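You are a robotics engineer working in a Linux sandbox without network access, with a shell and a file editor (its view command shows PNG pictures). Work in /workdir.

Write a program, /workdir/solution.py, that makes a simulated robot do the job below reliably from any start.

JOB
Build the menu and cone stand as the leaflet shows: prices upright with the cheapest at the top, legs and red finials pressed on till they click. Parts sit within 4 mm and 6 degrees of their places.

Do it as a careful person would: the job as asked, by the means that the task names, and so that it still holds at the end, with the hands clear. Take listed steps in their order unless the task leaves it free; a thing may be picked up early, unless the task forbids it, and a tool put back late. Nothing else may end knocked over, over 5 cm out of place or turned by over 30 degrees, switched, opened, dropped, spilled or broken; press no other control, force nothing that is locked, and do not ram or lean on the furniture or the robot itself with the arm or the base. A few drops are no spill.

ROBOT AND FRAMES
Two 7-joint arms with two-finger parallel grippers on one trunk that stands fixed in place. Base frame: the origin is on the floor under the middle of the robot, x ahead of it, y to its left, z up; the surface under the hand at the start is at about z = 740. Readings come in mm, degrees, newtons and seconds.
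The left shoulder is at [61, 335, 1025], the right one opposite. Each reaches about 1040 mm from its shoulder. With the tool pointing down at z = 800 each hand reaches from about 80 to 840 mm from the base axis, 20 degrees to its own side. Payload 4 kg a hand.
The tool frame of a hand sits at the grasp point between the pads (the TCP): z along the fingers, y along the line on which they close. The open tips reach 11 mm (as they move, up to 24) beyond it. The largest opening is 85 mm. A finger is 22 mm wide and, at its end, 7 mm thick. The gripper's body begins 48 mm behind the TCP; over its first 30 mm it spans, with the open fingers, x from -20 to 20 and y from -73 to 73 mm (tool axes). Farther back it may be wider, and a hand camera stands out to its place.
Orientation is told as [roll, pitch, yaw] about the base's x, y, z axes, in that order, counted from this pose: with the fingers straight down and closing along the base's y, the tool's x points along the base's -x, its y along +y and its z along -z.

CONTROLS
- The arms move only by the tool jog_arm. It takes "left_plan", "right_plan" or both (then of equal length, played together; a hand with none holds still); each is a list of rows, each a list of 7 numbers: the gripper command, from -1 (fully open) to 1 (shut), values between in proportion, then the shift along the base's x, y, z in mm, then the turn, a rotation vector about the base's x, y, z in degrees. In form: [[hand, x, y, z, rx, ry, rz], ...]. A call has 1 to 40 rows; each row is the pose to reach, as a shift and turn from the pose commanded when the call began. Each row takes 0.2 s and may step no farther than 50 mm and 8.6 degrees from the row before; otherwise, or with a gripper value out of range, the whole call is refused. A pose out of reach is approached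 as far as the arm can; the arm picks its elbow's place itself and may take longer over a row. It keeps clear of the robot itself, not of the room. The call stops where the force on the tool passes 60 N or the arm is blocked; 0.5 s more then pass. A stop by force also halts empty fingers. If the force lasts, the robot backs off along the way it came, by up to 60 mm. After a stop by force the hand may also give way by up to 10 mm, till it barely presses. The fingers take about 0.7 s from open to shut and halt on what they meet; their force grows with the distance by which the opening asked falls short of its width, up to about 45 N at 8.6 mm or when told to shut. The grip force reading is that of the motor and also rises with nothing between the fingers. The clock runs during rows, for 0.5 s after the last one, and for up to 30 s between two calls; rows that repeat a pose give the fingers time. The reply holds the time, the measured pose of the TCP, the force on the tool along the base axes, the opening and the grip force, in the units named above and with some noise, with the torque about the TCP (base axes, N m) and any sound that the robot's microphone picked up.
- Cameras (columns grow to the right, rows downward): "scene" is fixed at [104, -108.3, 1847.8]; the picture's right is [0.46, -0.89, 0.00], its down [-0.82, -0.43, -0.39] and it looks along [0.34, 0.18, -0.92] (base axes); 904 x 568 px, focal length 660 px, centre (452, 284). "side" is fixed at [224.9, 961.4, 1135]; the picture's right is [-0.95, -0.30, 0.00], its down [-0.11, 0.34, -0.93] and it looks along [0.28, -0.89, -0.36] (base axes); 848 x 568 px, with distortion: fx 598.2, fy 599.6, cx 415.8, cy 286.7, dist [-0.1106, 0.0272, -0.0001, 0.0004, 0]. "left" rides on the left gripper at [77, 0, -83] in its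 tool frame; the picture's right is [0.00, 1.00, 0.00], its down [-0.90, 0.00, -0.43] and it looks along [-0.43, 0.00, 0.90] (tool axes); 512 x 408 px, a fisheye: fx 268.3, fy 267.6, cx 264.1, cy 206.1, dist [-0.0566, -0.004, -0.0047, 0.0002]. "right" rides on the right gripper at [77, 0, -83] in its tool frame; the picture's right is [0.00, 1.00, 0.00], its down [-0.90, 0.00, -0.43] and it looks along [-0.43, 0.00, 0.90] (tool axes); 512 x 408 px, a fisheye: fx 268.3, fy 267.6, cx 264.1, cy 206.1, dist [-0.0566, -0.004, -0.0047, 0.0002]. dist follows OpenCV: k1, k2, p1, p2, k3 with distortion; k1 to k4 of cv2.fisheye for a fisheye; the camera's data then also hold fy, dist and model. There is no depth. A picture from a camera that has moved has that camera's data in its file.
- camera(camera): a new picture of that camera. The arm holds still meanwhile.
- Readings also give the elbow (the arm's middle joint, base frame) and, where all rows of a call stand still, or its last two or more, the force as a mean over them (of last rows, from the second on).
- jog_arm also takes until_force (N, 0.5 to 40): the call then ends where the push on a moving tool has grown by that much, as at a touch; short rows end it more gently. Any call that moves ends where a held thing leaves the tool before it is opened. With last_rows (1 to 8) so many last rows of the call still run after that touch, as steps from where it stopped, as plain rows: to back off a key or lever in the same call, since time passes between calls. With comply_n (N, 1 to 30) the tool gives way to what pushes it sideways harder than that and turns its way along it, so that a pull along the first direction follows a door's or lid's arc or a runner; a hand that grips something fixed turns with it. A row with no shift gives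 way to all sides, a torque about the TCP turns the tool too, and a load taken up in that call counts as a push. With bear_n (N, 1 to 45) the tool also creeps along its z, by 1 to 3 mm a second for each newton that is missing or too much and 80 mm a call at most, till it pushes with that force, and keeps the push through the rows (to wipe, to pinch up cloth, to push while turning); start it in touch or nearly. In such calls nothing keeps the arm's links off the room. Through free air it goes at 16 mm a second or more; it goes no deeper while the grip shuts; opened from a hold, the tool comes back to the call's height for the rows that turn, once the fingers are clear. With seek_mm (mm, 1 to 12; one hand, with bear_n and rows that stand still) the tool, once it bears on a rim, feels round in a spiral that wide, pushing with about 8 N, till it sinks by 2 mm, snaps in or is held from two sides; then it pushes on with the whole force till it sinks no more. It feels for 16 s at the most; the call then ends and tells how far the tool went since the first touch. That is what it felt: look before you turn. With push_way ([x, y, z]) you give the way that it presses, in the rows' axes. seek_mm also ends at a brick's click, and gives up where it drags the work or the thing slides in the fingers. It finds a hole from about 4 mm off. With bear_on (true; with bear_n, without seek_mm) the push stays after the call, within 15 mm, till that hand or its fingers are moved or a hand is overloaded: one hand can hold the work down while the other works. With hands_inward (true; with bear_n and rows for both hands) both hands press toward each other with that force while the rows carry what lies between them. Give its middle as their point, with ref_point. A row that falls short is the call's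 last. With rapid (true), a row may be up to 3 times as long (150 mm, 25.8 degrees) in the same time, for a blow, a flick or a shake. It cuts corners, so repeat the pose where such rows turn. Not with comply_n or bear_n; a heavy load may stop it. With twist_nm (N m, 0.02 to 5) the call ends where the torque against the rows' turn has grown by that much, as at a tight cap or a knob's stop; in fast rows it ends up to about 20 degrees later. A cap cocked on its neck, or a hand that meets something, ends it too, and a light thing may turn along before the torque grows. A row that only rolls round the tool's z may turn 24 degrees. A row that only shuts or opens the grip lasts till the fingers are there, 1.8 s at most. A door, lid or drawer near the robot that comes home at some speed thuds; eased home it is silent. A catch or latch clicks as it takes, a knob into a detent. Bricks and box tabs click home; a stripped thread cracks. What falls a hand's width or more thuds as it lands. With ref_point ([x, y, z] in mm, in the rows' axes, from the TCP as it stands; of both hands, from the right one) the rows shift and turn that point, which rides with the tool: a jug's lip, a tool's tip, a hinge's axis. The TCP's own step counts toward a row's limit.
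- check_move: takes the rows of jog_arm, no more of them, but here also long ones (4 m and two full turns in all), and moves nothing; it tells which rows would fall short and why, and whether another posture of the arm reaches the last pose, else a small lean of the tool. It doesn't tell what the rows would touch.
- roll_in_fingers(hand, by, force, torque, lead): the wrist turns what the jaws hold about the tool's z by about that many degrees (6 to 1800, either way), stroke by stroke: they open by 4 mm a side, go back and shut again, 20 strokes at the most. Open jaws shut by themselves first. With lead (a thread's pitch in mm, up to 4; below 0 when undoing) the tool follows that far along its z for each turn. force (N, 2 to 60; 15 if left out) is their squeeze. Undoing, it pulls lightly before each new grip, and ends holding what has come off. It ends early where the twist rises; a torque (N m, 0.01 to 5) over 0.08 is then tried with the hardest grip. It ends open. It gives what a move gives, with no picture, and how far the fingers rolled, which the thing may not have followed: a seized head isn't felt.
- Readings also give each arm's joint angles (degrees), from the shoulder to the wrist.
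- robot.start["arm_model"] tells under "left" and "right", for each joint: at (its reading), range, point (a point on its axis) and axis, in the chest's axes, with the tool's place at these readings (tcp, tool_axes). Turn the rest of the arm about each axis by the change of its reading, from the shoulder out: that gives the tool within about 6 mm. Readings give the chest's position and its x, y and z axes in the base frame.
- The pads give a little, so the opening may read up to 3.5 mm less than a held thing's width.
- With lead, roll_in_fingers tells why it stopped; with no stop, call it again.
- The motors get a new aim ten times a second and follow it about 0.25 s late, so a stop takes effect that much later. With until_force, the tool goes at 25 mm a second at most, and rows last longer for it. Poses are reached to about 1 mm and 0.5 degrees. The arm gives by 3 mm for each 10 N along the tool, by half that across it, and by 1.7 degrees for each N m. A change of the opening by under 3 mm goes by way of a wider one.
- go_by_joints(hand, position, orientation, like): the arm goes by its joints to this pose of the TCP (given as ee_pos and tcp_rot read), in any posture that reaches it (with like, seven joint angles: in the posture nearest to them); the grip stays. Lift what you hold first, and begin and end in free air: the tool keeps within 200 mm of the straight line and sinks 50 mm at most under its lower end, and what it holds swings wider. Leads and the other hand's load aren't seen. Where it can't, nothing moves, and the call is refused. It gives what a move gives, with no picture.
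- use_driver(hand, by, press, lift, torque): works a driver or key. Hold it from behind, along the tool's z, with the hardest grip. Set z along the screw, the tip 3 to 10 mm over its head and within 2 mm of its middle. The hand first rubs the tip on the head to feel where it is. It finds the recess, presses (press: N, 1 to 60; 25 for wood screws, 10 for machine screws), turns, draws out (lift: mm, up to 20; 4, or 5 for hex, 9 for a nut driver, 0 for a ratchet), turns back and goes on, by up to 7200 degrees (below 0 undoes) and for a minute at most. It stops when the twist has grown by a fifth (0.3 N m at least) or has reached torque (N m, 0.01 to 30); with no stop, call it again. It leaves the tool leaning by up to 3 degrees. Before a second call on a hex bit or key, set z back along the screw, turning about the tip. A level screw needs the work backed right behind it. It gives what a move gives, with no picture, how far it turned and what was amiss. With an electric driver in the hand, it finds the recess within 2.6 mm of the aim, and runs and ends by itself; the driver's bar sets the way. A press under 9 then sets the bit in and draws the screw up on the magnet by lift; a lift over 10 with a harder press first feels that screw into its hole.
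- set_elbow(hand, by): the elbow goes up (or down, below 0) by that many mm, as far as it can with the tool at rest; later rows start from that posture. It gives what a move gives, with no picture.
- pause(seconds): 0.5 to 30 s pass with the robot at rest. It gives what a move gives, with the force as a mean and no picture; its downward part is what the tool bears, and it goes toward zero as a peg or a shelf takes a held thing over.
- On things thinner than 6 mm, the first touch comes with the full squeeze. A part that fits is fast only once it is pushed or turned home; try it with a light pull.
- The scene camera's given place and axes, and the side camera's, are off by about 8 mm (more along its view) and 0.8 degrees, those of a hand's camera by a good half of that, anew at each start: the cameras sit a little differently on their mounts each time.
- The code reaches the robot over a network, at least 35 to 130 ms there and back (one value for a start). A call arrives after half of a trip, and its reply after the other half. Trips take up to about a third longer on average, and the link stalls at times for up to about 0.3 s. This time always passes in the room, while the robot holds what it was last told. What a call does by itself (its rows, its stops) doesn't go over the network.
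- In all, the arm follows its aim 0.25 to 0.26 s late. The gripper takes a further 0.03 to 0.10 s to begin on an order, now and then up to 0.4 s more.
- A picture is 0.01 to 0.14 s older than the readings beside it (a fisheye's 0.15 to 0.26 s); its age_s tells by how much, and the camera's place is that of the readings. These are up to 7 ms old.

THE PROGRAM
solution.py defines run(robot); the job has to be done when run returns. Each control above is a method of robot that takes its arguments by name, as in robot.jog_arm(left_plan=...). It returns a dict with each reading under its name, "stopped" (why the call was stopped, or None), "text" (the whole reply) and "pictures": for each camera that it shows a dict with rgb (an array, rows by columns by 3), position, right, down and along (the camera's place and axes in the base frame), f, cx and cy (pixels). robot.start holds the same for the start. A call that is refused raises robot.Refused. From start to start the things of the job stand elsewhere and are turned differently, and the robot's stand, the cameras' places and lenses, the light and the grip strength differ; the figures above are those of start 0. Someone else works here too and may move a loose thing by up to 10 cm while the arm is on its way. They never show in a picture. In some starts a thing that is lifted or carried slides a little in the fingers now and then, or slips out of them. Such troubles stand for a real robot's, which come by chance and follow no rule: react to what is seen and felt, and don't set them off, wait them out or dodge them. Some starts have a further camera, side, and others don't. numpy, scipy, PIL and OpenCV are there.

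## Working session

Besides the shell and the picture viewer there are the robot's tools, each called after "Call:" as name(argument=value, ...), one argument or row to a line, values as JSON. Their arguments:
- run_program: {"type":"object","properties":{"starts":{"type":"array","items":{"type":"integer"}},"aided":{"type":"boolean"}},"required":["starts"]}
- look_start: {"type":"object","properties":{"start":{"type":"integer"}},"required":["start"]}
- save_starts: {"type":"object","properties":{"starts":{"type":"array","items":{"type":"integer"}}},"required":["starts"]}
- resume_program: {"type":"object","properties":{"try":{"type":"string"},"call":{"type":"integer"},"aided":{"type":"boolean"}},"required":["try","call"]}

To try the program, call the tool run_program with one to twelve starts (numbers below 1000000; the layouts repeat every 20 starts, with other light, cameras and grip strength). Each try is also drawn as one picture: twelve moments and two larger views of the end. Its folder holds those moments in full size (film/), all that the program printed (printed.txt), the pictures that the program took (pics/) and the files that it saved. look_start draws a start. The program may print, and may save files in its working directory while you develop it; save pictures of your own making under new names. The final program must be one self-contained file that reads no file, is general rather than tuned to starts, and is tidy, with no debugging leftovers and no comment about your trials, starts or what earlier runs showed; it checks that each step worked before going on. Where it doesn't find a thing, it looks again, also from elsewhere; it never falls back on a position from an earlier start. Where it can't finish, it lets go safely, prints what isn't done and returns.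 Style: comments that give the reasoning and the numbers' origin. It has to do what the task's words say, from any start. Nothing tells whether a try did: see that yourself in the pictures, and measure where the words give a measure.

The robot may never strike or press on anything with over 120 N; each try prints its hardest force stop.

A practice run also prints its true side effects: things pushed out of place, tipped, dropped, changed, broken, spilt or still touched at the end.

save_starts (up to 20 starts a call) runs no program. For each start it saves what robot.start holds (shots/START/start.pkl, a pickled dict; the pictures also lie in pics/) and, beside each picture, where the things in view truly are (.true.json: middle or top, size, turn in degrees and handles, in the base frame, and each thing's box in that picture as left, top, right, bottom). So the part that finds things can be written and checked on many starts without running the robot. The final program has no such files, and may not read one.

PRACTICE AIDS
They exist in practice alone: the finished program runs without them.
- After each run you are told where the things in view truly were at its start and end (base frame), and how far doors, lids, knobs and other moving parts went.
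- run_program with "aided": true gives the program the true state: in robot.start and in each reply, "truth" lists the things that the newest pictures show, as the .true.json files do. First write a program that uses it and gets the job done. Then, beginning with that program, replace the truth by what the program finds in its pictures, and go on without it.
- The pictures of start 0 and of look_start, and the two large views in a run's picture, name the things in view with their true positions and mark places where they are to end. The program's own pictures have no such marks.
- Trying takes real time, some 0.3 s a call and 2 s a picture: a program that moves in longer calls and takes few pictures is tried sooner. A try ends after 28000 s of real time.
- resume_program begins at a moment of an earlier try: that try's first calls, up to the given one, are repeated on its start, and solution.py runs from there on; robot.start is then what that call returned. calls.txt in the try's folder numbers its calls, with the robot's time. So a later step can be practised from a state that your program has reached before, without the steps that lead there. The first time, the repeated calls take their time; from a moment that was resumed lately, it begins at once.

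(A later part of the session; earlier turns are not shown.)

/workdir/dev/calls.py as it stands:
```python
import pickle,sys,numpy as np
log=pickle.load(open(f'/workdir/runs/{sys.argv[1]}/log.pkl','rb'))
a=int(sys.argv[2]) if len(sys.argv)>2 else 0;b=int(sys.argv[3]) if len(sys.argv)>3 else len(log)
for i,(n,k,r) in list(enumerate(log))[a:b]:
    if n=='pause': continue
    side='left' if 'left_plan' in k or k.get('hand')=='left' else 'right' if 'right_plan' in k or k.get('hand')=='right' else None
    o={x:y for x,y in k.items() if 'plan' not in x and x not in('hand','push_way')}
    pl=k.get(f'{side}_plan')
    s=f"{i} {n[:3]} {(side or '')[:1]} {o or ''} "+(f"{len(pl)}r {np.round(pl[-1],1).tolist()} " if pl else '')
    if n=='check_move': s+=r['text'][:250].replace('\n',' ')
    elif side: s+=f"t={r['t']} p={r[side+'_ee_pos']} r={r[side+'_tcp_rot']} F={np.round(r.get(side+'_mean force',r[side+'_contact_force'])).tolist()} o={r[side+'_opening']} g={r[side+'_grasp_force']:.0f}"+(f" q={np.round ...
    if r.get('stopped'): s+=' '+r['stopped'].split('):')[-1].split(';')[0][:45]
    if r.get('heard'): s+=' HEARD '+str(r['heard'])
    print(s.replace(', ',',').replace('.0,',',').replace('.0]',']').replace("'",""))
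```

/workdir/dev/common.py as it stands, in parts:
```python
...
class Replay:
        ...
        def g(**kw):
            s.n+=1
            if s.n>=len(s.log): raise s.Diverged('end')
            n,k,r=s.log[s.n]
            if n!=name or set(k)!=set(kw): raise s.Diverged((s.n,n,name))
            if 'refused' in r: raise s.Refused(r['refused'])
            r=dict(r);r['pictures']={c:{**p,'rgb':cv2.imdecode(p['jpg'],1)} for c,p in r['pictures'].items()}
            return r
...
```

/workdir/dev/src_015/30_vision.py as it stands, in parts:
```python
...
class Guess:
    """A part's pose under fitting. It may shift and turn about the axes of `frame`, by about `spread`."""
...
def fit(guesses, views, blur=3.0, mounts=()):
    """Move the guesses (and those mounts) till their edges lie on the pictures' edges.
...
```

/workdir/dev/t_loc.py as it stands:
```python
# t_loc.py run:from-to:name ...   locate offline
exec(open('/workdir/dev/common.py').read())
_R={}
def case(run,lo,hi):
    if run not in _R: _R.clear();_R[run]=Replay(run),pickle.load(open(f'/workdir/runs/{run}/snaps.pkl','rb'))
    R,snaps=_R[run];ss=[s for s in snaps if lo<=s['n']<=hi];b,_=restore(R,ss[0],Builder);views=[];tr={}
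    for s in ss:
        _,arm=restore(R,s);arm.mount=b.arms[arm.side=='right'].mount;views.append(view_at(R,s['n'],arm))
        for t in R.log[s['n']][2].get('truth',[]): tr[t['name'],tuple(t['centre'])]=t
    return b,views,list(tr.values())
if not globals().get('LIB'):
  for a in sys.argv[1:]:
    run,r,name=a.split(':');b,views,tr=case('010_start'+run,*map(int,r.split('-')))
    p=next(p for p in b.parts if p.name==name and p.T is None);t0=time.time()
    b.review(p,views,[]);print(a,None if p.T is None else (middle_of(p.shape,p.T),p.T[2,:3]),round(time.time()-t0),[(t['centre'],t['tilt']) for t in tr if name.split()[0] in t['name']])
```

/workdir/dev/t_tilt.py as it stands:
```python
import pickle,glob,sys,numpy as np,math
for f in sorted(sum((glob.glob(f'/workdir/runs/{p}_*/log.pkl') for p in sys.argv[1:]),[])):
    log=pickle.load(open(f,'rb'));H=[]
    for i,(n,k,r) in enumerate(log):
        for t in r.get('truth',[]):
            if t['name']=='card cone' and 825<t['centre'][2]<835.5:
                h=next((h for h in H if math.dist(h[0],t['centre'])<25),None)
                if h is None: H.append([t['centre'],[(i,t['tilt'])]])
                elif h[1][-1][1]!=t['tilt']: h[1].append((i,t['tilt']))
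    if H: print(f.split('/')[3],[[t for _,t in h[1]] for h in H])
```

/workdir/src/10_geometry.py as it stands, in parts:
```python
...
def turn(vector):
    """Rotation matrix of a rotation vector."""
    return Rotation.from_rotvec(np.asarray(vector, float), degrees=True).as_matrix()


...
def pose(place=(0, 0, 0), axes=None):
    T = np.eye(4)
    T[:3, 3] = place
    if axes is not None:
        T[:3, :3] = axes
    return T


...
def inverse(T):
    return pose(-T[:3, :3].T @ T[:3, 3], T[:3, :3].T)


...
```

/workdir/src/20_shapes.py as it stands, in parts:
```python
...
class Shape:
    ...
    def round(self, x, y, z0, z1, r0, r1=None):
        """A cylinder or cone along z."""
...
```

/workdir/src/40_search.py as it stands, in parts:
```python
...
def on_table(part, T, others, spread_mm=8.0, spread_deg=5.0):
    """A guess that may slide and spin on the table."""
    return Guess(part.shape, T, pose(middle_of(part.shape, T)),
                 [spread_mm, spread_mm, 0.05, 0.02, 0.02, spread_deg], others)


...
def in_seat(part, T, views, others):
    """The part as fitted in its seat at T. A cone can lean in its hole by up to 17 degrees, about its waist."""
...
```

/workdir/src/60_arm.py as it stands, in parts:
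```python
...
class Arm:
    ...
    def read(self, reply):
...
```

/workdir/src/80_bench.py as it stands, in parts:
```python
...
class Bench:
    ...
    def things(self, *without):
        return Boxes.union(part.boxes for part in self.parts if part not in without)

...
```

```bash
cd /workdir; cat src/20_shapes.py | sed -n 95,236p
```

```text
            # The outline is where the wall's normal stands square to the line of sight.
            aside = np.array([eye[0] - x, eye[1] - y, 0])
            cosine = (r0 + slope * (eye[2] - z0)) / (np.linalg.norm(aside) + 1e-9)
            for side in (-1, 1):
                if abs(cosine) < 1:
                    out = level(heading(aside) + side * math.degrees(math.acos(cosine)))
                    straight(np.array([x, y, z0]) + r0 * out, np.array([x, y, z1]) + r1 * out)
                else:
                    pieces.append((np.zeros((0, 3)),) * 2)
        for z, r in self.balls:
            sight = eye - z * UP
            near = r / np.linalg.norm(sight)
            u = unit(np.cross(sight, [0.3, 0.9, 0.1]))
            circle(z * UP + r * near * unit(sight), r * math.sqrt(1 - near ** 2), u, np.cross(unit(sight), u))
        points, tangents = (np.concatenate(column) for column in zip(*pieces))
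        edges = np.concatenate([np.full(len(p), i) for i, (p, _) in enumerate(pieces)])
        seen = ~self.core.hide(points, eye)
        return points[seen], tangents[seen], edges[seen]


class Assembly(Shape):
    """Several shapes, each at its pose, seen as one."""

    def __init__(self, members):
        super().__init__()
        self.members = members
        self.solid = Boxes.union(shape.solid.at(T) for shape, T in members)
        self.core = Boxes.union(shape.core.at(T) for shape, T in members)

    def outline(self, eye, step):
        pieces = []
        for i, (shape, T) in enumerate(self.members):
            points, tangents, edges = shape.outline(carry(inverse(T), eye), step)
            pieces.append((carry(T, points), tangents @ T[:3, :3].T, edges * len(self.members) + i))
        points, tangents, edges = (np.concatenate(column) for column in zip(*pieces))
        seen = ~self.core.hide(points, eye)
        return points[seen], tangents[seen], edges[seen]


FOOT_TOP = 34.0
SOCKET_X, SOCKET_Y = 105.0, 52.0        # the posts' sockets, in the foot's frame
PEG_X, PEG_Y = 116.0, -42.0             # the legs' pegs; the trough's recess lies between them
PEG = 12.5
RECESS_DEPTH = 4.0
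POST_TOP = 175.7                        # the post's upper shoulder, from its lower one
TENON = 26.0
PIN = 30.2
GROOVE_END = 42.0
SLAT_HEIGHT = 22.0
RAIL_HEIGHT = 15.5
LEG_TOP = 49.5
LEG_PIN = 12.2
CONE_HOLE_X = 68.0
CONE_LENGTH = 115.0
CONE_RADII = 5.0, 28.0
CONE_WAIST = 62.0                       # where the cone rail holds a cone, from its tip


def make_shapes():
    """Outer edges are given 0.2 mm inside the faces, where their rounding makes them appear."""
    foot = Shape().block(-134.8, 134.8, -79.8, 79.8, 0, FOOT_TOP - 0.7)
    foot.rim(-91.3, 91.3, PEG_Y - 25.5, PEG_Y + 25.5, FOOT_TOP - 0.5)
    for s in (-1, 1):
        foot.rim(s * SOCKET_X - 10.5, s * SOCKET_X + 10.5, SOCKET_Y - 8.5, SOCKET_Y + 8.5, FOOT_TOP - 0.5)
        foot.round(s * PEG_X, PEG_Y, FOOT_TOP - 0.5, FOOT_TOP + PEG, 3.7)

    # The post's groove opens toward its +x.
    w = 14.8
    post = Shape().block(-9.8, 9.8, -8, 8, -TENON, 0).round(0, 0, POST_TOP, POST_TOP + PIN, 4.4)
    post.block(-w, w, -w, w, 0, GROOVE_END, edges=False).block(-w, 7, -w, w, 0, POST_TOP, edges=False)
    post.rim(-w, w, -w, w, 0).line((w, -7, GROOVE_END), (w, 7, GROOVE_END))
    post.line((-w, -w, POST_TOP), (-w, w, POST_TOP)).line((7, -7, POST_TOP), (7, 7, POST_TOP))
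    for s in (-1, 1):
        post.block(-w, w, 7 * s, w * s, 0, POST_TOP, edges=False)
        post.line((-w, w * s, 0), (-w, w * s, POST_TOP), (w, w * s, POST_TOP), (w, w * s, 0))
        post.line((w, 7 * s, GROOVE_END), (w, 7 * s, POST_TOP), (7, 7 * s, POST_TOP))

    slat = Shape().block(-96.3, 96.3, -5.8, 5.8, 0.2, SLAT_HEIGHT - 0.2)

    top_rail = Shape().block(-121.8, 121.8, -14.8, 14.8, 0.2, RAIL_HEIGHT)
    top_rail.block(-74.6, 74.6, -5.2, 5.2, RAIL_HEIGHT, 55.8)
    cone_rail = Shape().block(-132, 132, -28, 28, 0.2, 15)
    for s in (-1, 1):
        top_rail.hole(s * SOCKET_X, 0, RAIL_HEIGHT, 5.5)
        cone_rail.hole(s * PEG_X, 0, 15, 4.2)
    for x in (-CONE_HOLE_X, 0, CONE_HOLE_X):
        cone_rail.hole(x, 0, 15, 18.6)

    # Of the trough only the rolled rim is a clean edge.
    trough = Shape().block(-90, 90, -24, 24, 0, 16.4, edges=False)
    for s in (-1, 1):
        trough.line((-85, 24.1 * s, 16.4), (85, 24.1 * s, 16.4)).line((90.1 * s, -20, 16.4), (90.1 * s, 20, 16.4))

    leg = Shape().round(0, 0, 0.3, LEG_TOP, 12).round(0, 0, LEG_TOP, LEG_TOP + LEG_PIN, 3.7)
    finial = Shape().ball(12.5, 12.8)
    cone = Shape().round(0, 0, 0, CONE_LENGTH, *CONE_RADII)

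    # The leaflet is an A3 board that leans back by 30 degrees; its frame lies in the board,
    # at the middle of its lower edge. A prop stands behind it.
    leaflet = Shape().block(0, 3, -210, 210, 0, 300, edges=False)
    leaflet.line((0, -210, 300), (0, -210, 0), (0, 210, 0), (0, 210, 300), (0, -210, 300))
    leaflet.solid = Boxes.union([leaflet.solid, Boxes.spanning((0, 190, -210, 210, -8, 10)).at(
        pose(axes=turn([0, -30, 0])))])
    return {"leaflet": leaflet, "foot": foot, "post": post, "slat": slat, "top rail": top_rail,
            "cone rail": cone_rail, "trough": trough, "leg": leg, "finial": finial, "cone": cone}


SHAPES = make_shapes()

# What is always there: the table, level with the robot's plate, and on that its mast and shoulders.
TRUNK = Boxes.spanning((-40, 30, -35, 35, TABLE_Z, 1900), (10, 110, 280, 390, TABLE_Z, 1070),
                       (10, 110, -390, -280, TABLE_Z, 1070))
FIXTURES = Boxes.union([Boxes.spanning((-100, 1500, -1500, 1500, 600, TABLE_Z)), TRUNK])


# ----------------------------------------------------------------------
# The hand, in the tool frame
# ----------------------------------------------------------------------

def tip_reach(opening):
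    """How far the fingertips stand beyond the TCP: 11 mm open, 24 shut, on a 57 mm link."""
    return math.sqrt(57.15 ** 2 - (opening / 2 - 4.9) ** 2) - 32.7


def finger_boxes(opening):
    """The pads, and the links that carry them."""
    y, tip = opening / 2, tip_reach(opening)
    spans = []
    for s in (-1, 1):
        spans += [(-11, 11, s * y, s * (y + 7.5), tip - 38, tip),
                  (-14, 14, s * (y + 1), s * (y + 14), tip - 46, tip - 27),
                  (-20, 20, s * (y + 1), s * (y + 31), tip - 66, tip - 38),
                  (-20, 20, 0, s * (55 + 0.22 * opening), -85, tip - 62)]
    return Boxes.spanning(*spans, (-38, 38, -40, 40, -145, -62))


def hand_boxes(opening):
    """The fingers, the body with the wrist behind it, the camera and the wrist's housing."""
    return Boxes.union([finger_boxes(opening), Boxes.spanning(
        (-52, 48, -48, 48, -360, -88), (40, 108, -25, 25, -122, -72), (20, 78, -58, 58, -198, -138))])
```

```bash
cd /workdir; for r in runs/01[1-7]_*; do x=$(awk '/== trough install/{f=1;next} /== /{f=0} f&&/ in | check |SETB/' $r/notes.txt | sed 's/stand.*//; s/  */ /g; s/^\[[0-9]*\] //' | tr '\n' ' '); [ -n "$x" ] && echo "${r#runs/}: $x" | cut -c1-150; done; python3 dev/calls.py 017_start95 364 386 | cut -c1-150
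```

```text
011_start101: in True al 0.4 h 4.1 4.1  check [-0.6 0.4 3.3 0.2 -0.5 -0. ] 0.94 0.93 0.78 
011_start102: in True al 0.3 h -0.0 -0.0  check [ 0.8 -1. 1.6 0. -0.2 0. ] 0.94 0.93 0.56 
011_start105: in True al 0.4 h -0.2 -0.2  check [-0.1 -0.5 0.4 0. 0.1 -0. ] 0.95 0.94 0.73 
011_start107: in True al 1.2 h 0.4 0.4  check [-0.1 -0.4 3.2 0. 0.1 0.6] 0.91 0.9 0.88 
011_start110: in True al 0.5 h -0.1 -0.1  check [-0.2 -0.6 1. -0.1 -0.5 -0. ] 0.96 0.95 0.81 
011_start111: in True al 0.4 h -0.3 -0.3  check [-0.5 -0.2 0.2 -0.2 0.2 0.1] 0.95 0.94 0.85 
011_start113: in True al 0.7 h -0.0 -0.0  check [ 0.4 0.6 0.4 -0.1 0. 0. ] 0.95 0.94 0.71 
011_start114: SETBACK the trough has slipped out of the fingers in True al 0.4 h -0.1 -0.1  check [-0.3 -0.9 0.8 0.1 -0.2 -0.1] 0.91 0.91 0.82 
011_start117: in True al 0.4 h -0.4 -0.4  check [-0.2 -0.4 0.7 0.2 -0.3 -0.1] 0.94 0.93 0.82 
011_start119: in True al 0.3 h -0.4 -0.4  check [-0.3 0.5 0.5 -0.2 -0.2 -0.1] 0.96 0.95 0.61 
014_start60: in True al 0.5 h -0.3 -0.3 5 1  check [ 1.1 0.6 0.7 -0.1 -0.6 -0.3] 0.91 0.94 0.83 
014_start61: in True al 0.5 h 3.9 0.0 5 1  check [-0.4 -0.4 0.3 0. -0.1 0.2] 0.95 0.94 0.77 
014_start64: SETBACK the trough has slipped out of the fingers in True al 0.6 h 1.0 1.0 4 0  check [-1.8 0.5 1.4 -0. 0. 0.1] 0.93 0.92 0.82 
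014_start66: in True al 0.4 h -0.7 -0.7 4 0  check [-0.4 -0.5 1.1 0. 0.1 -0.4] 0.95 0.94 0.9 
014_start68: in True al 0.4 h 0.1 0.1 6 2  check [-2. 0.3 1.3 -0.1 0.4 0.2] 0.94 0.92 0.84 
014_start78: in True al 0.7 h -0.2 -0.2 4 0  check [-1.8 0.1 -0.2 0.1 -0.1 -0.1] 0.94 0.94 0.83 
014_start79: SETBACK the trough is not where it was in True al 0.8 h -0.3 -0.3 5 1  check [-1.7 0.6 0.8 -0.1 0.3 -0.1] 0.95 0.94 0.84 
015_start120: in True al 1.3 h -0.3 -0.3 4 0  check [-0.6 -0.5 0.4 0.1 -0.7 0.1] 0.95 0.94 0.82 
015_start123: in True al 2.3 h -0.4 -0.4 4 0  check [-0.2 -0.6 -0.5 -0.2 0.1 -0.3] 0.95 0.94 0.66 
015_start124: in True al 0.4 h 0.0 0.0 4 0  check [ 0.3 0.6 0.8 -0.1 0. -0. ] 0.94 0.92 0.74 
015_start126: in True al 0.1 h -0.2 -0.2 4 0  check [-0.1 -1. 0.1 0.1 0. 0.1] 0.94 0.93 0.89 
015_start128: SETBACK the trough has slipped out of the fingers in True al 0.4 h -3.3 -3.3 4 0  check [-0.8 0.8 1.4 -0.1 0.1 -0. ] 0.95 0.95 0.86 
015_start129: in True al 0.6 h 0.1 0.1 4 0  check [ 0. 0.6 0.9 -0.3 0.3 0.2] 0.94 0.93 0.75 
015_start132: in True al 0.5 h -0.3 -0.3 4 0  check [-0.3 -0.6 0.4 0.1 -0. 0. ] 0.93 0.93 0.87 
015_start134: in True al 0.6 h -2.5 -2.5 4 0  check [ 0.8 -1.1 0.5 0.1 0.3 0.2] 0.96 0.94 0.66 
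015_start135: in True al 0.3 h -0.5 -0.5 4 0  check [ 0.1 -0.3 0.4 -0.1 -0.1 -0.2] 0.97 0.95 0.75 
015_start136: in True al 0.2 h -0.2 -0.2 4 0  check [ 0.5 0.5 -0. -0.1 0.2 0.2] 0.97 0.95 0.68 
015_start138: in True al 0.3 h 0.2 0.2 4 0  check [-0.1 0.1 1.6 0.2 -0.4 0.1] 0.92 0.92 0.78 
015_start139: in True al 0.4 h -0.2 -0.2 4 0  check [-0.6 -0.2 1.6 -0. 0.1 0.1] 0.94 0.94 0.73 
016_start80: in True al 0.3 h -0.1 -0.1 4 0  check [-0.6 -1. 0.2 0.1 0.5 0.1] 0.94 0.94 0.8 
016_start83: SETBACK slipped (forced) 
016_start84: in True al 0.3 h -0.5 -0.5 4 0  check [ 0.3 0.9 0.1 -0.2 -0.8 -0.1] 0.96 0.95 0.85 
016_start86: SETBACK slipped (forced) 
016_start89: SETBACK slipped (forced) 
016_start92: SETBACK the trough is not where it was SETBACK slipped (forced) 
017_start81: in True al 1.2 h -0.5 -0.5 2 0  check [-0.2 -0.1 0.6 -0. -0.1 0.2] 0.96 0.95 0.78 
017_start85: in True al 0.3 h 0.2 0.2 2 0  check [ 0.2 -0.6 1.3 0.1 0.2 0.4] 0.93 0.92 0.71 
017_start87: in True al 0.5 h 0.4 0.4 2 0  check [ 0.7 0.1 1.7 -0.1 0.2 0.2] 0.93 0.93 0.91 
017_start95: in True al 0.3 h 2.4 -2.6 2 0  check [ 1.6 -2.1 1.1 -0. -0.2 0.1] 0.93 0.95 0.87 
364 cam  {camera: left} 
365 jog l  5r [1,-1.6,2.6,-42.1,0,-0.2,0.1] t=593.0 p=[461.7,-184.3,819.3] r=[0.1,24.2,91.8] F=[0,0,-0] o=48.0 g=25
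367 cam  {camera: left} 
368 jog l  3r [1,1.3,-0,-8.3,0,-0.2,-0.7] t=595.7 p=[463.1,-184.5,811.3] r=[-0.5,24.3,91.1] F=[0,0,-1] o=48.0 g=24
369 jog l  2r [1,-0.2,0.1,0,0.1,0.4,-0.2] t=596.7 p=[462.9,-184.4,810.9] r=[0,24.2,90.8] F=[-0,1,-1] o=48.0 g=25
370 jog l  2r [1,-0,-0,0.4,0,-0.1,0.3] t=597.7 p=[462.3,-184.7,810.9] r=[0,24.2,91.3] F=[0,-0,-0] o=48.0 g=24
371 jog l  2r [1,0.6,0.3,0.4,0,-0.1,-0.2] t=598.7 p=[462.4,-184.8,811.1] r=[0,24.2,91.3] F=[0,1,-1] o=48.0 g=25
372 jog l  2r [1,0.5,0.4,0.2,0,-0.1,-0.2] t=599.7 p=[463.4,-183.9,811.7] r=[0.1,24.2,90.8] F=[-1,0,-1] o=48.0 g=24
373 jog l  2r [1,-0.5,-0.5,-0.4,0,-0.2,0.3] t=600.7 p=[462.5,-184.5,811.2] r=[-0.5,24.2,91] F=[1,0,-2] o=48.0 g=25
374 jog l {until_force: 5} 9r [1,0,0,-16.9,0,0,0] t=602.8 p=[462.1,-184.2,804.7] r=[-0.5,24.3,91.1] F=[-0,1,-1] o=48.0 g=25  the force on the tool cha
375 jog l  2r [1,2.6,-0.2,5.6,0.1,0.4,-0.2] t=603.8 p=[464.9,-184.1,810.8] r=[0.1,24.2,90.8] F=[1,0,-1] o=48.0 g=24
376 jog l  2r [1,-0.2,-0.3,-0.5,0,-0.2,0.3] t=604.8 p=[464.7,-185.2,810.6] r=[0.1,24.2,91.3] F=[-1,-1,-1] o=48.0 g=25
377 jog l  2r [1,-0,0.8,-0.3,0,-0.2,-0.2] t=605.8 p=[464.3,-185.5,808.6] r=[-0.4,23.9,90.6] F=[0,-1,-1] o=48.0 g=25
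378 jog l  2r [1,0.4,1.1,1.7,-0.3,0.3,0.3] t=606.8 p=[465.8,-182.9,810.8] r=[-0.1,24.4,91.5] F=[0,-0,1] o=48.0 g=24
379 jog l  2r [1,-1.1,-1.5,-0.5,0.2,0,-0.5] t=608.0 p=[463.8,-184.6,810.5] r=[-0.2,23.9,90.9] F=[-0,-0,-1] o=48.0 g=25
380 jog l  2r [1,0.9,0.2,-0.2,-0.3,0.1,0.1] t=609.0 p=[464.1,-184,810.8] r=[0,24.3,91] F=[1,1,-0] o=48.0 g=24
381 jog l {until_force: 4} 7r [1,0,0,-12.5,0,0,0] t=611.0 p=[465.4,-184,799.7] r=[-0.1,24.1,91.1] F=[-0,-1,1] o=47.6 g=24
382 jog l  3r [-0.5,0,0,0,0,0,0] t=612.4 p=[465.6,-183.8,798.6] r=[-0.1,24.1,91.1] F=[0,-0,-0] o=61.7 g=0
383 jog l  6r [-0.5,0,0,69,0,0,0] t=614.2 p=[465.1,-185.4,868.8] r=[-0.1,24.1,91.1] F=[-0,0,0] o=61.7 g=0
385 cam  {camera: left} 
```

```bash
cd /workdir; cat dev/t_lean.py dev/common.py dev/rec.py dev/x_job.py; cat dev/t_case.py; cat dev/cases.txt
```

```text
LIB=1
exec(open('/workdir/dev/t_loc.py').read())
def lean_fit(part,T,views,others):
    waist=T@pose(62*Z)
    leans=[0*UP]+[size*level(az+2*size) for size in (7,14) for az in range(0,360,60)]
    gs=[Guess(part.shape,turned(T,l,waist[:3,3]),waist,[0.7,0.7,0.7,4,4,0.1],others) for l in leans]
    fit(gs,views,4);return gs
for run in sys.argv[1:]:
    R=Replay(run);snaps=pickle.load(open(f'/workdir/runs/{run}/snaps.pkl','rb'))
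    notes=[(int(l[1:l.index(']')]),l) for l in open(f'/workdir/runs/{run}/notes.txt')];kind=None;out=[]
    for n,l in notes:
        if '] == ' in l: kind=l.split('== ')[1].rsplit(' ',2)[0]
        if '] seat cone [' in l or '] check' in l and kind=='cone':
            ss=[s for s in snaps if s['n']<=n][-4 if 'seat' in l else -1:]
            b,views,tr=case(run,ss[0]['n'],n)
            if 'seat' in l:
                p=next(p for p in b.parts if p.name=='cone' and p.T is None);eye=np.mean([v.T[:3,3] for v in views],0)
                taken=[round(q.seat[0,3]) for q in b.seated if q.kind=='cone']
                items=[(p,b.foot.T@pose((x,PEG_Y,CONE_TIP))) for x in ((0,) if not taken else (-68,68)) if x not in taken]
            else: items=[(p,p.T) for p in b.seated if p.kind=='cone']
            for p,T in items:
                t0=time.time();gs=lean_fit(p,T,views,b.things(p));m=lambda g:g.support*g.firmness**.5;g=max(gs,key=m)
                tt=[t['tilt'] for t in tr if t['name']=='card cone' and math.dist(t['centre'],middle_of(p.shape,T))<20]
                out.append(f"{'S' if 'seat' in l else 'c'}{tt} {angle_between(gs[0].T[:3,2],UP):.1f}/{angle_between(g.T[:3,2],UP):.1f} x{m(g)/(m(gs[0])+1e-6):.1f} f{g.firmness:.2f} s{g.support:.2f} n{g.count}")
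    print(run[-3:],' | '.join(out),flush=True)
import glob,pickle,sys,os,json,time
for f in sorted(glob.glob('/workdir/src/[0-9]*.py')):
    exec(compile(open(f).read(),f,'exec'))
np.set_printoptions(precision=2,suppress=True,linewidth=170)
def tool_of(r,side): return pose(r[side+'_ee_pos'],Rotation.from_euler('xyz',r[side+'_tcp_rot'],degrees=True).as_matrix()@TOOL_DOWN)
def load_views(run,mounts=None):
    log=pickle.load(open(f'/workdir/runs/{run}/log.pkl','rb'))
    mounts=mounts or {k:Mount(5,.6) if k in('left','right') else Mount(10,1) for k in('left','right','scene','side')}
    out=[];last=None
    for i,(n,k,r) in enumerate(log):
        if 'left_ee_pos' in r:last=r
        for cam,p in r['pictures'].items():
            if 'rgb' not in p and 'jpg' in p: p['rgb']=cv2.imdecode(p['jpg'],1)
            if cam in('left','right'):
                p={**p,'position':(tool_of(last,cam)@CAMERA)[:3,3]};v=View(p,mounts[cam],finger_boxes(last[cam+'_opening']).grown(1).at(tool_of(last,cam)));v.tool=tool_of(last,cam);v.opening=last[cam+'_opening']
            else: v=View(p,mounts[cam])
            v.cam=cam;v.call=i;out.append(v)
    return out,mounts
def draw(v,items,s=2,boxes=None):
    im=cv2.resize(v.rgb,None,fx=s,fy=s,interpolation=cv2.INTER_CUBIC)
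    for it in items:
        sh,T,o=(it.shape,it.T,it.others) if isinstance(it,Guess) else it
        P,px,n,_,_=v.edge_samples(sh,T,o or Boxes())
        if not len(P):continue
        off,st=v.edges_across(px,n,2);good=(st*(abs(off)<.9)).max(1)>.4
        for p,g in zip(px,good): cv2.circle(im,tuple(np.rint((p+.5)*s-.5).astype(int).tolist()),1 if s>2 else 0,(0,255,0) if g else (255,0,255),-1)
    if boxes is not None:
        for p in v.project(boxes.skin(3)): cv2.circle(im,tuple(np.rint((p+.5)*s-.5).astype(int).tolist()),0,(255,255,0),-1)
    return im[::-1,::-1].copy() if v.fisheye else im
def sheet(ims,c,out='/workdir/dev/t.png'):
    h=max(i.shape[0] for i in ims);w=max(i.shape[1] for i in ims)
    W=np.zeros((h*((len(ims)+c-1)//c),w*c,3),'u1')
    for k,i in enumerate(ims): W[k//c*h:k//c*h+i.shape[0],k%c*w:k%c*w+i.shape[1]]=i
    cv2.imwrite(out,W[...,::-1])
def truth(s):
    seen={}
    for f in sorted(glob.glob(f'/workdir/shots/{s}/pics/*.true.json')):
        for t in json.load(open(f))['things']: seen[(t['name'],tuple(t['centre']))]=t
    return list(seen.values())
def start_views(s):
    d=pickle.load(open(f'/workdir/shots/{s}/start.pkl','rb'));out={}
    for cam,p in d['pictures'].items():
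        out[cam]=View(p,Mount(5,.6),finger_boxes(85).grown(2).at(tool_of(d,cam)) if cam in('left','right') else None)
    return out,d
COLS=np.array([(0,60,0),(255,255,255),(255,255,0),(255,128,0),(128,0,255),(110,60,20),(255,150,200),(0,0,255),(220,180,120),(255,0,0)])
def shade_im(S): return (S@COLS/255).clip(0,255).astype('u1')

class Fake:
    def __init__(s,st): s.start=st
def stock(run,cache=True):
    f=f'/workdir/dev/cache_{run}.pkl'
    log=pickle.load(open(f'/workdir/runs/{run}/log.pkl','rb'))
    b=Bench(Fake(log[0][2]))
    if cache and os.path.exists(f):
        Ts,ms,b.table=pickle.load(open(f,'rb'));b.table=b.table.reshape(-1,2)
        for p,T in zip(b.parts,Ts):p.T=T
        for a,m in zip(b.arms,ms):a.mount.move(m)
        return b
    views,_=load_views(run,{**{a.side:a.mount for a in b.arms},'scene':Mount(10,1),'side':Mount(10,1)})
    b.take_stock([v for v in views if v.fisheye and v.call>0][:12])
    pickle.dump(([p.T for p in b.parts],[a.mount.change for a in b.arms],b.table),open(f,'wb'))
    return b

class Replay:
    """feeds a log back to the program"""
    class Refused(Exception): pass
    class Diverged(BaseException): pass
    def __init__(s,run):
        s.log=pickle.load(open(f'/workdir/runs/{run}/log.pkl','rb'));s.start=s.log[0][2];s.n=0
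    def __getattr__(s,name):
        def g(**kw):
            s.n+=1
            if s.n>=len(s.log): raise s.Diverged('end')
            n,k,r=s.log[s.n]
            if n!=name or set(k)!=set(kw): raise s.Diverged((s.n,n,name))
            if 'refused' in r: raise s.Refused(r['refused'])
            r=dict(r);r['pictures']={c:{**p,'rgb':cv2.imdecode(p['jpg'],1)} for c,p in r['pictures'].items()}
            return r
        return g

def restore(R,s,cls=None):
    b=(cls or Bench)(R)
    for p,(n,T,seat,g) in zip(b.parts,s['parts']): p.T,p.seat=T,seat
    for a,(T,q,o,ask,l,h,m) in zip(b.arms,s['arms']):
        a.T,a.q,a.opening,a.asked,a.hold=T,q,o,ask,h;a.load=None if l is None else b.parts[l];a.mount.move(m)
    for a,t,c in zip(b.arms,s.get('taken',()),s.get('cloth',())): a.taken,a.mount.cloth=t,c
    b.table=None if s.get('table') is None else s['table'].reshape(-1,2)
    for a,g in zip(b.arms,s.get('gripped',())): a.gripped=g
    return b,b.arms[s['side']=='right']
def view_at(R,n,arm):
    p=R.log[n][2]['pictures'][arm.side];p={**p,'rgb':cv2.imdecode(p['jpg'],1),'position':(arm.T@CAMERA)[:3,3]}
    return View(p,arm.mount,finger_boxes(arm.opening).grown(1).at(arm.T))
def note(*a):
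    if os.environ.get('V'): print(*a)


class Rec:
    """dev only: logs every call, and the program's state at every picture"""
    def __init__(s,robot):
        s._r=robot;s.log=[('start',{},robot.start)];s.start=robot.start;s.Refused=robot.Refused;s.n=0;s.snaps=[];s.bench=None
    def __getattr__(s,n):
        f=getattr(s._r,n)
        def g(**kw):
            try: r=f(**kw)
            except s.Refused as e:
                s.n+=1;s.log.append((n,kw,{'refused':str(e),'text':str(e),'pictures':{}}));raise
            s.n+=1
            c=dict(r);c['pictures']={k:{**{a:b for a,b in p.items() if a!='rgb'},'jpg':cv2.imencode('.png',np.ascontiguousarray(p['rgb']))[1]} for k,p in r['pictures'].items()}
            s.log.append((n,kw,c))
            if n=='camera' and s.bench:
                b=s.bench
                s.snaps.append(dict(n=s.n,tag='pic',side=kw['camera'],table=b.table,parts=[(p.name,p.T,p.seat,None) for p in b.parts],
                    arms=[(a.T,a.q,a.opening,a.asked,b.parts.index(a.load) if a.load else None,a.hold,a.mount.change.copy()) for a in b.arms],
                    taken=[a.taken for a in b.arms],gripped=[a.gripped for a in b.arms],cloth=[a.mount.cloth for a in b.arms]))
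            return r
        return g
    def save(s):
        import pickle
        pickle.dump(s.log,open('log.pkl','wb'));pickle.dump(s.snaps,open('snaps.pkl','wb'))


_REC = None
_NOTES = []


def note(*a):
    np.set_printoptions(precision=1, suppress=True, linewidth=170)
    _NOTES.append(f"[{_REC.n}] " + " ".join(map(str, a)))
    if a[0] == "SETBACK" and "slipped" not in str(a[1]) and (len(_NOTES) < 2 or str(a[1]) not in _NOTES[-2]):
        print(_NOTES[-1])


def run(robot):
    global _REC
    _REC = robot = Rec(robot)
    try:
        robot.bench = Builder(robot)
        robot.bench.build()
    finally:
        robot.save()
        open("notes.txt", "w").write("\n".join(_NOTES) + "\n")
# t_case.py run:from-to:name:x,y,z ... : the close search on logged pictures
LIB=1
exec(open('/workdir/dev/t_loc.py').read())
for a in sys.argv[1:]:
    run,r,name,place=a.split(':');name=name.replace('_',' ');b,views,tr=case(run,*map(int,r.split('-')));place=np.array(place.split(','),float)
    p=next(p for p in b.parts if p.name==name and p.T is None);t0=time.time()
    b.review(place,views);traces=b.traces(p,views);rough=traces.best(place,120,b.dice)
    T=settle(p,rough,traces,b.things(p),(),b.dice)
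    print(a,'rough',middle_of(p.shape,rough).round(),round(traces.score(rough),1),'->',None if T is None else (middle_of(p.shape,T).round(),T[2,:3],round(traces.score(T),1)),round(time.time()-t0),[(t['centre'],t['tilt']) for t in tr if name.split()[0] in t['name'] and math.dist(t['centre'],place)<90],flush=True)
014_start74:254-288:top_rail:449,225,768
014_start75:323-375:top_rail:329,-119,757
014_start60:689-723:cone:442,-33,893
014_start60:254-287:brown_slat:543,244,760
014_start69:483-519:leg:423,-54,760
014_start63:205-240:top_rail:469,141,771
014_start72:75-107:post:662,26,767
```

```bash
cd /workdir; sed -n 125,268p src/30_vision.py
```

```text
        # The cloth is the commonest hue on the table's plane within the arms' reach.
        grid = np.stack(np.meshgrid(np.arange(300, 800, 12.0), np.arange(-480, 400, 12.0), [TABLE_Z]), -1)
        pixels, seen = self.shows(grid.reshape(-1, 3))
        samples = shade[pixels[seen, 1].astype(int), pixels[seen, 0].astype(int)]
        if self.mount.cloth is None:
            alike = np.linalg.norm(samples[::5, None, :2] - samples[None, ::2, :2], axis=2) < 0.04
            self.mount.cloth = samples[::5][alike.sum(1).argmax()]
        cloth = samples[np.linalg.norm(samples[:, :2] - self.mount.cloth[:2], axis=1) < 0.07]
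        if len(cloth) > 200:
            self.mount.cloth = np.median(cloth, 0)
        half = np.array(SHADE_TABLE.shape[:3]) // 2
        cell = np.rint((shade - self.mount.cloth) / SHADE_STEP).astype(int).clip(-half, half) + half
        return SHADE_TABLE[cell[..., 0], cell[..., 1], cell[..., 2]]

    def edge_samples(self, shape, T, others, sharp=True):
        """The part's edge points that this picture should show.

        Returns their places, their pixels, the edges' normals in the picture, how far
        each moves along that normal per mm of shift (a row of 3), and their edge numbers.
        """
        eye = self.T[:3, 3]
        local_eye = carry(inverse(T), eye)
        step = np.clip(4 * np.linalg.norm(local_eye) / self.focal[0], 2, 6)
        points, tangents, edges = shape.outline(local_eye, step)
        points, tangents = carry(T, points), tangents @ T[:3, :3].T
        pixels, keep = self.shows(points, others)
        points, tangents, edges, pixels = points[keep], tangents[keep], edges[keep], pixels[keep]
        slopes = np.stack([self.project(points + 0.1 * e) - pixels for e in np.eye(3)], -1) / 0.1
        along = unit(np.einsum("nij,nj->ni", slopes, tangents))
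        normals = along[:, ::-1] * [1, -1]
        keep = abs((tangents * unit(points - eye)).sum(1)) < 0.989       # not seen end-on
        if sharp:       # two edges within 2.5 px blur into one that lies between them
            i, j = KDTree(pixels).query_pairs(3.8, output_type="ndarray").T
            across = abs(((pixels[i] - pixels[j]) * normals[i]).sum(1))
            crowded = (across < 2.5) & (across > 0.6) & (abs((along[i] * along[j]).sum(1)) > 0.9) & (edges[i] != edges[j])
            keep[i[crowded]] = keep[j[crowded]] = False
        return (points[keep], pixels[keep], normals[keep],
                np.einsum("ni,nij->nj", normals, slopes)[keep], edges[keep])

    def edges_across(self, pixels, normals, reach):
        """The picture's edges on each normal, within `reach` px: their offsets and strengths (0..1)."""
        ticks = np.arange(-reach - 1.5, reach + 1.6, 0.5)
        profile = 0
        for side in (-1.2, 0, 1.2):
            at = (pixels + side * normals[:, ::-1] * [1, -1])[:, None] + ticks[:, None] * normals[:, None]
            at = at.astype(np.float32)
            profile = profile + cv2.remap(self.tones, at[..., 0], at[..., 1], cv2.INTER_CUBIC,
                                          borderMode=cv2.BORDER_REPLICATE) / 3
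        slope = np.linalg.norm(profile[:, 3:] - profile[:, :-3], axis=2)
        light = profile[:, 1:-2, 0] + 40
        before, here, after = slope[:, :-2], slope[:, 1:-1], slope[:, 2:]
        peak = (here > before) & (here >= after)
        offsets = (ticks[2:-3] + 0.25) + 0.25 * (after - before) / np.maximum(2 * here - before - after, 1e-6)
        # The camera's sharpening puts a faint echo beside each strong edge.
        peak &= here > 0.35 * cv2.dilate(here, np.ones((1, 13), np.uint8))
        contrast = here / light[:, 1:-1]
        strength = np.where(peak, contrast ** 2 / (contrast ** 2 + 0.11 ** 2), 0)
        best = np.argsort(-strength, axis=1)[:, :5]
        return np.take_along_axis(offsets * peak, best, 1), np.take_along_axis(strength, best, 1)


class Guess:
    """A part's pose under fitting. It may shift and turn about the axes of `frame`, by about `spread`."""

    def __init__(self, shape, T, frame, spread, others=None):
        self.shape, self.first, self.T, self.frame = shape, T, T, frame
        self.spread, self.others = np.array(spread, float), others or Boxes()
        self.change = np.zeros(6)
        self.support = 0.0      # the share of its expected edge points that the pictures show
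        self.firmness = 0.0     # the same for its weakest direction: a slat's sides fit also when its ends don't
        self.count = 0

    @property
    def sure(self):
        """A right fit is firm by 0.32 or more even in dim light, one caught on wrong edges by under 0.25.

        Only a post's ends, beech against beech, can be fainter; its sides then have to be very clear.
        """
        return self.firmness > (0.15 if self.support > 0.6 else 0.28)

    @property
    def evidence(self):
        """Edges shown less edges missed. Unlike their share, this doesn't favour a side with few edges."""
        return self.count * (self.support - 0.35)

    def move(self, step):
        self.change += step
        self.T = self.frame @ pose(self.change[:3], turn(self.change[3:])) @ inverse(self.frame) @ self.first


def lever(slopes, points, frame):
    """How edge points move in the picture for shifts along, and turns about, the frame's axes."""
    return np.c_[slopes @ frame[:3, :3], np.radians(np.cross(points - frame[:3, 3], slopes) @ frame[:3, :3])]


def fit(guesses, views, blur=3.0, mounts=()):
    """Move the guesses (and those mounts) till their edges lie on the pictures' edges.

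    Each edge point is drawn toward the picture's edges near it, weighted by their strength
    and by a bell whose width shrinks from `blur` px, the error allowed at the outset, to 0.5 px.
    """
    movers = list(guesses) + list(mounts)
    size = 6 * len(movers)
    spread = np.concatenate([m.spread for m in movers])
    showing = [[view for view in views if view.shows(carry(g.T, g.shape.skin), g.others)[1].any()] for g in guesses]
    widths = [blur]
    while widths[-1] > 0.5:
        widths.append(max(0.5, widths[-1] * 0.62))
    for width in widths + [0.5]:
        blocks = []
        for i, guess in enumerate(guesses):
            for view in showing[i]:
                points, pixels, normals, slopes, _ = view.edge_samples(guess.shape, guess.T, guess.others, width < 0.9)
                if not len(points):
                    continue
                rows = np.zeros((len(points), size))
                rows[:, 6 * i:6 * i + 6] = lever(slopes, points, guess.frame @ pose(guess.change[:3]))
                if view.mount in movers:
                    j = 6 * movers.index(view.mount)
                    rows[:, j:j + 6] = -lever(slopes, points, view.T)
                blocks.append((rows, *view.edges_across(pixels, normals, math.ceil(2.5 * width + 1)),
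                               np.full(len(points), i)))
        if not blocks:
            return
        rows, offsets, strengths, owner = (np.concatenate(column) for column in zip(*blocks))
        now = np.concatenate([mover.change for mover in movers])
        step = np.zeros(size)
        for _ in range(6):
            bell = strengths * np.exp(-0.5 * ((offsets - (rows @ step)[:, None]) / width) ** 2)
            weights = bell / (bell.sum(1, keepdims=True) + 0.15)
            # Neighbouring points err together, so each counts as good to twice the bell's width.
            normal = (rows.T * weights.sum(1)) @ rows / (2 * width) ** 2 + np.diag(spread ** -2.0)
            step = np.linalg.solve(normal, rows.T @ (weights * offsets).sum(1) / (2 * width) ** 2 - now / spread ** 2)
        for i, mover in enumerate(movers):
            mover.move(step[6 * i:6 * i + 6])
    shown = (strengths * (abs(offsets - (rows @ step)[:, None]) < 0.9)).max(1)
    for i, guess in enumerate(guesses):
        guess.count = int((owner == i).sum())
        guess.support = float(shown[owner == i].sum() / (guess.count + 3))
        own, prior = rows[owner == i, 6 * i:6 * i + 6], np.diag(guess.spread ** -2.0)
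        if guess.count:
            guess.firmness = float(eigh((own.T * shown[owner == i]) @ own + prior, own.T @ own + prior)[0][0])
```

```bash
cd /workdir; export OMP_NUM_THREADS=1 OPENBLAS_NUM_THREADS=1; cat dev/t_loc.py | head -20; cat > dev/t_trough.py <<'E'
LIB=1
exec(open('/workdir/dev/t_loc.py').read())
for run in sys.argv[1:]:
    notes=[(int(l[1:l.index(']')]),l) for l in open(f'/workdir/runs/{run}/notes.txt')];kind=None
    for n,l in notes:
        if '] == ' in l: kind=l.split('== ')[1].rsplit(' ',2)[0]
        if '] check' in l and kind=='trough':
            b,views,tr=case(run,n,n)
            p=next(p for p in b.parts if p.kind=='trough')
            foot=on_table(b.foot,b.foot.T,b.things(b.foot),1.5,0.5);fit([foot],views,3)
            T=foot.T@p.seat
            gs=[Guess(p.shape,T@pose((0,y,z),turn(r*X)),T,[1.5,1.5,.5,.5,.3,1.5],b.things(p)) for y,z,r in ((0,0,0),(3.5,2,4.8),(-3.5,2,-4.8))]
            fit(gs,views,4)
            g0=in_seat(p,T,views,b.things(p))
            print(run[:3],run[9:],foot.change[[0,1,5]].round(1),f'f{foot.firmness:.2f}',g0.change.round(1),[(( inverse(T)@g.T)[:3,3].round(1).tolist(),round(g.support,2)) for g in gs[:1]],flush=True)
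E
python3 dev/t_trough.py $(cd runs; ls -d 017_* 016_start8[04] 015_* 014_start6[048] 014_start7[89] 011_start10[17])
```

```text
# t_loc.py run:from-to:name ...   locate offline
exec(open('/workdir/dev/common.py').read())
_R={}
def case(run,lo,hi):
    if run not in _R: _R.clear();_R[run]=Replay(run),pickle.load(open(f'/workdir/runs/{run}/snaps.pkl','rb'))
    R,snaps=_R[run];ss=[s for s in snaps if lo<=s['n']<=hi];b,_=restore(R,ss[0],Builder);views=[];tr={}
    for s in ss:
        _,arm=restore(R,s);arm.mount=b.arms[arm.side=='right'].mount;views.append(view_at(R,s['n'],arm))
        for t in R.log[s['n']][2].get('truth',[]): tr[t['name'],tuple(t['centre'])]=t
    return b,views,list(tr.values())
if not globals().get('LIB'):
  for a in sys.argv[1:]:
    run,r,name=a.split(':');b,views,tr=case('010_start'+run,*map(int,r.split('-')))
    p=next(p for p in b.parts if p.name==name and p.T is None);t0=time.time()
    b.review(p,views,[]);print(a,None if p.T is None else (middle_of(p.shape,p.T),p.T[2,:3]),round(time.time()-t0),[(t['centre'],t['tilt']) for t in tr if name.split()[0] in t['name']])
011 101 [-1.6  0.4 -0.8] f0.45 [ 0.2  1.9  3.2  0.  -0.5  0.8] [([-0.2, 1.9, 1.4], 0.93)]
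011 107 [ 0.3  0.2 -0.1] f0.32 [ 0.1 -0.2  3.2  0.   0.1  0.7] [([-0.4, -0.1, 1.4], 0.91)]
014 60 [-0.5  0.1 -0. ] f0.57 [-0.8  1.1  0.8 -0.2 -0.6 -0.3] [([-0.8, 1.1, 0.4], 0.94)]
014 64 [-0.1  0.1 -0. ] f0.56 [-1.7  0.6  1.4 -0.1  0.   0.1] [([-1.9, 0.7, 0.6], 0.92)]
014 68 [ 0.5  0.6 -0. ] f0.55 [-1.8  0.9  1.3 -0.2  0.4  0.3] [([-1.8, 1.0, 0.7], 0.91)]
014 78 [-0.7 -0.1 -0. ] f0.63 [-1.8  0.8 -0.2  0.  -0.1 -0. ] [([-1.8, 0.8, -0.1], 0.94)]
014 79 [-0.1 -1.1 -0.1] f0.65 [-2.  -0.4  0.8  0.   0.3 -0. ] [([-2.2, -0.4, 0.4], 0.94)]
015 120 [-0.2  0.1  0. ] f0.64 [-0.5 -0.3  0.4  0.1 -0.7  0. ] [([-0.4, -0.3, 0.2], 0.94)]
015 123 [-0.4  0.   0.1] f0.77 [-0.2 -0.2 -0.5 -0.3  0.1 -0.3] [([-0.1, -0.2, -0.3], 0.94)]
015 124 [ 0.1  0.4 -0. ] f0.61 [ 0.6  0.5  0.8 -0.   0.  -0. ] [([0.5, 0.5, 0.4], 0.93)]
015 126 [ 0.7 -0.1 -0.3] f0.61 [-0.3 -0.2  0.1  0.1  0.   0.4] [([-0.3, -0.3, 0.0], 0.93)]
015 128 [ 0.   0.4 -0.1] f0.59 [-0.9  1.2  1.4 -0.1  0.2  0.1] [([-1.2, 1.2, 0.6], 0.95)]
015 129 [-0.3  0.2  0. ] f0.56 [ 0.2  0.8  0.8 -0.3  0.3  0.2] [([0.0, 0.9, 0.4], 0.92)]
015 132 [ 0.3  0.1 -0.1] f0.40 [-0.5 -0.3  0.4  0.1 -0.   0.1] [([-0.5, -0.3, 0.2], 0.93)]
015 134 [-1.9  0.3 -0.6] f0.49 [ 1.2  0.8  0.4 -0.1  0.3  0.8] [([1.1, 0.8, 0.2], 0.94)]
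015 135 [-0.1  0.8  0.1] f0.54 [ 1.  -0.5  0.3 -0.  -0.2 -0.4] [([-0.6, -0.4, 0.2], 0.95)]
015 136 [-0.5 -0.3 -0.2] f0.47 [ 0.4  1.  -0.  -0.2  0.2  0.4] [([0.4, 1.0, -0.0], 0.95)]
015 138 [-0.1 -0.4  0. ] f0.59 [-0.4  0.2  1.6  0.2 -0.4  0.1] [([-0.6, 0.2, 0.8], 0.91)]
015 139 [-0.1  0.1  0.1] f0.57 [-0.7 -0.   1.6 -0.   0.1  0. ] [([-0.9, -0.0, 0.7], 0.94)]
016 80 [-0.5  0.6 -0.3] f0.62 [ 0.1 -0.5  0.1  0.   0.5  0.4] [([0.0, -0.5, 0.1], 0.94)]
016 84 [0.3 0.  0.2] f0.49 [ 0.2  0.6  0.1 -0.1 -0.8 -0.3] [([0.3, 0.6, 0.0], 0.95)]
017 81 [-0.4 -0.1 -0.1] f0.60 [-0.2  0.2  0.6 -0.1 -0.1  0.3] [([-0.3, 0.2, 0.2], 0.95)]
017 85 [-0.4  0.1 -0.2] f0.49 [ 0.5 -0.2  1.3  0.1  0.2  0.6] [([0.2, -0.2, 0.6], 0.92)]
017 87 [ 0.2  0.7 -0. ] f0.59 [ 0.9  0.8  1.6 -0.2  0.2  0.2] [([0.6, 0.8, 0.7], 0.93)]
017 95 [-1.5 -0.5  0.7] f0.56 [ 0.8 -3.7  1.1 -0.  -0.2 -0.6] [([0.7, -3.6, 0.6], 0.95)]
```

```bash
cd /workdir; awk '{n=substr($1,2)+0} n>=410' runs/017_start85/notes.txt | grep -v "  try" | cut -c1-150 | sed 's/array//g; s/  */ /g'; python3 dev/t_tilt.py 017
```

```text
[411] SETBACK slipped (forced)
[428] seat cone [-2.3 -0.7 1.5 -9.8 0.9 0. ] f0.44 s0.53 n284 0.5489820808706257
[428] == cone install 0.0
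[434] unsure [-1.8 -0. -0. -0. 0. 6. ] 0.34775412218401497 0.5106527209281921
[434] SETBACK the cone is not where it was
[450] seat cone [-1.7 -1.6 0.3 3.3 -1.5 -0. ] f0.37 s0.47 n271 0.4813241660300484
[450] == cone install 0.0
[473] DROP cone
[475] SETBACK slipped (forced)
[495] seat cone [ 0.3 -0.9 -1.1 4.9 -11.1 0. ] f0.36 s0.47 n272 0.5467074691148136
[495] == cone install 0.3
[520] DROP cone
[522] SETBACK slipped (forced)
[540] seat cone [ 0.2 -1.5 1.8 -1.1 6.9 -0. ] f0.45 s0.56 n293 0.5580494136188755
[540] == cone install 0.1
[568] in True al 0.6 h 1.2 1.2 2 0 stand ['0.39', '0.37'] [-2.7 0.2 0.1]
[572] check [ 0.6 -0.5 0.5 -6.5 -0.6 0. ] 0.66 0.76 0.27
[572] lean 0.8 0.66 77
[572] lean 5.2 0.52 65
[572] SETBACK the cone leans in its hole
[572] == cone install 0.0
[589] hold unsure 0.17 0.51
[589] slid [ 1.3 0.7 -0. 1. ] 1 0.17 0.51
[592] hold unsure 0.29 0.47
[592] slid [ 1.5 0.7 -1.3 1. ] 1 0.29 0.47
[594] in True al 0.3 h 0.4 0.4 2 0 stand ['0.62', '0.48'] [ 0.1 -0.6 -0. ]
[598] check [-0.3 0.6 0.1 -0.4 8. -0. ] 0.74 0.81 0.58
[598] lean 1.2 0.69 61
[598] lean 1.3 0.74 72
[598] == cone install 0.4
[624] in True al 0.4 h 1.7 1.7 2 0 stand ['0.40', '0.43'] [ 0.4 0.3 -0.2]
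[628] check [-0.3 0.1 0.8 -0.2 0.5 0. ] 0.67 0.72 0.64
[628] lean 0.5 0.67 83
[628] lean 0.8 0.59 61
[628] lean 1.2 0.61 68
[628] == cone install 0.1
[632] unsure [-3. 4.5 -0. -0. 0. -0. ] 0.6749159667888881 0.6959553360939026
[632] SETBACK the cone is not where it was
[649] seat cone [-1.4 -0.1 1. -1.8 -3.5 -0. ] f0.35 s0.50 n258 0.3131287297527707
[683] look for cone 260 [517.5 170.7 893.5] None
[703] look for cone 260 [ 611.4 -159.4 842.1] None
[753] SETBACK the cone is nowhere to be seen
[787] look for cone 260 [594.2 -75.7 993.7] None
[805] look for cone 260 [331. 382.6 753.4] None
[875] look for cone 750 [ 616.7 -137.3 835.5] None
[892] look for cone 750 [515.7 -93.5 801.8] None
[892] SETBACK the cone is nowhere to be seen
[908] seat cone [ 0.1 -0.5 0.3 -4.8 11.6 0. ] f0.42 s0.49 n262 0.5079682937004589
017_start81 [[11, 14, 2, 0], [7, 11, 3, 2, 1], [1, 0]]
017_start85 [[12, 3, 4, 1], [9, 10, 0], [1, 0]]
017_start87 [[8, 0, 1, 0], [5, 1, 0], [0]]
017_start95 [[9, 8, 5, 1, 2, 3, 5, 3], [8, 0, 1], [0, 2]]
```

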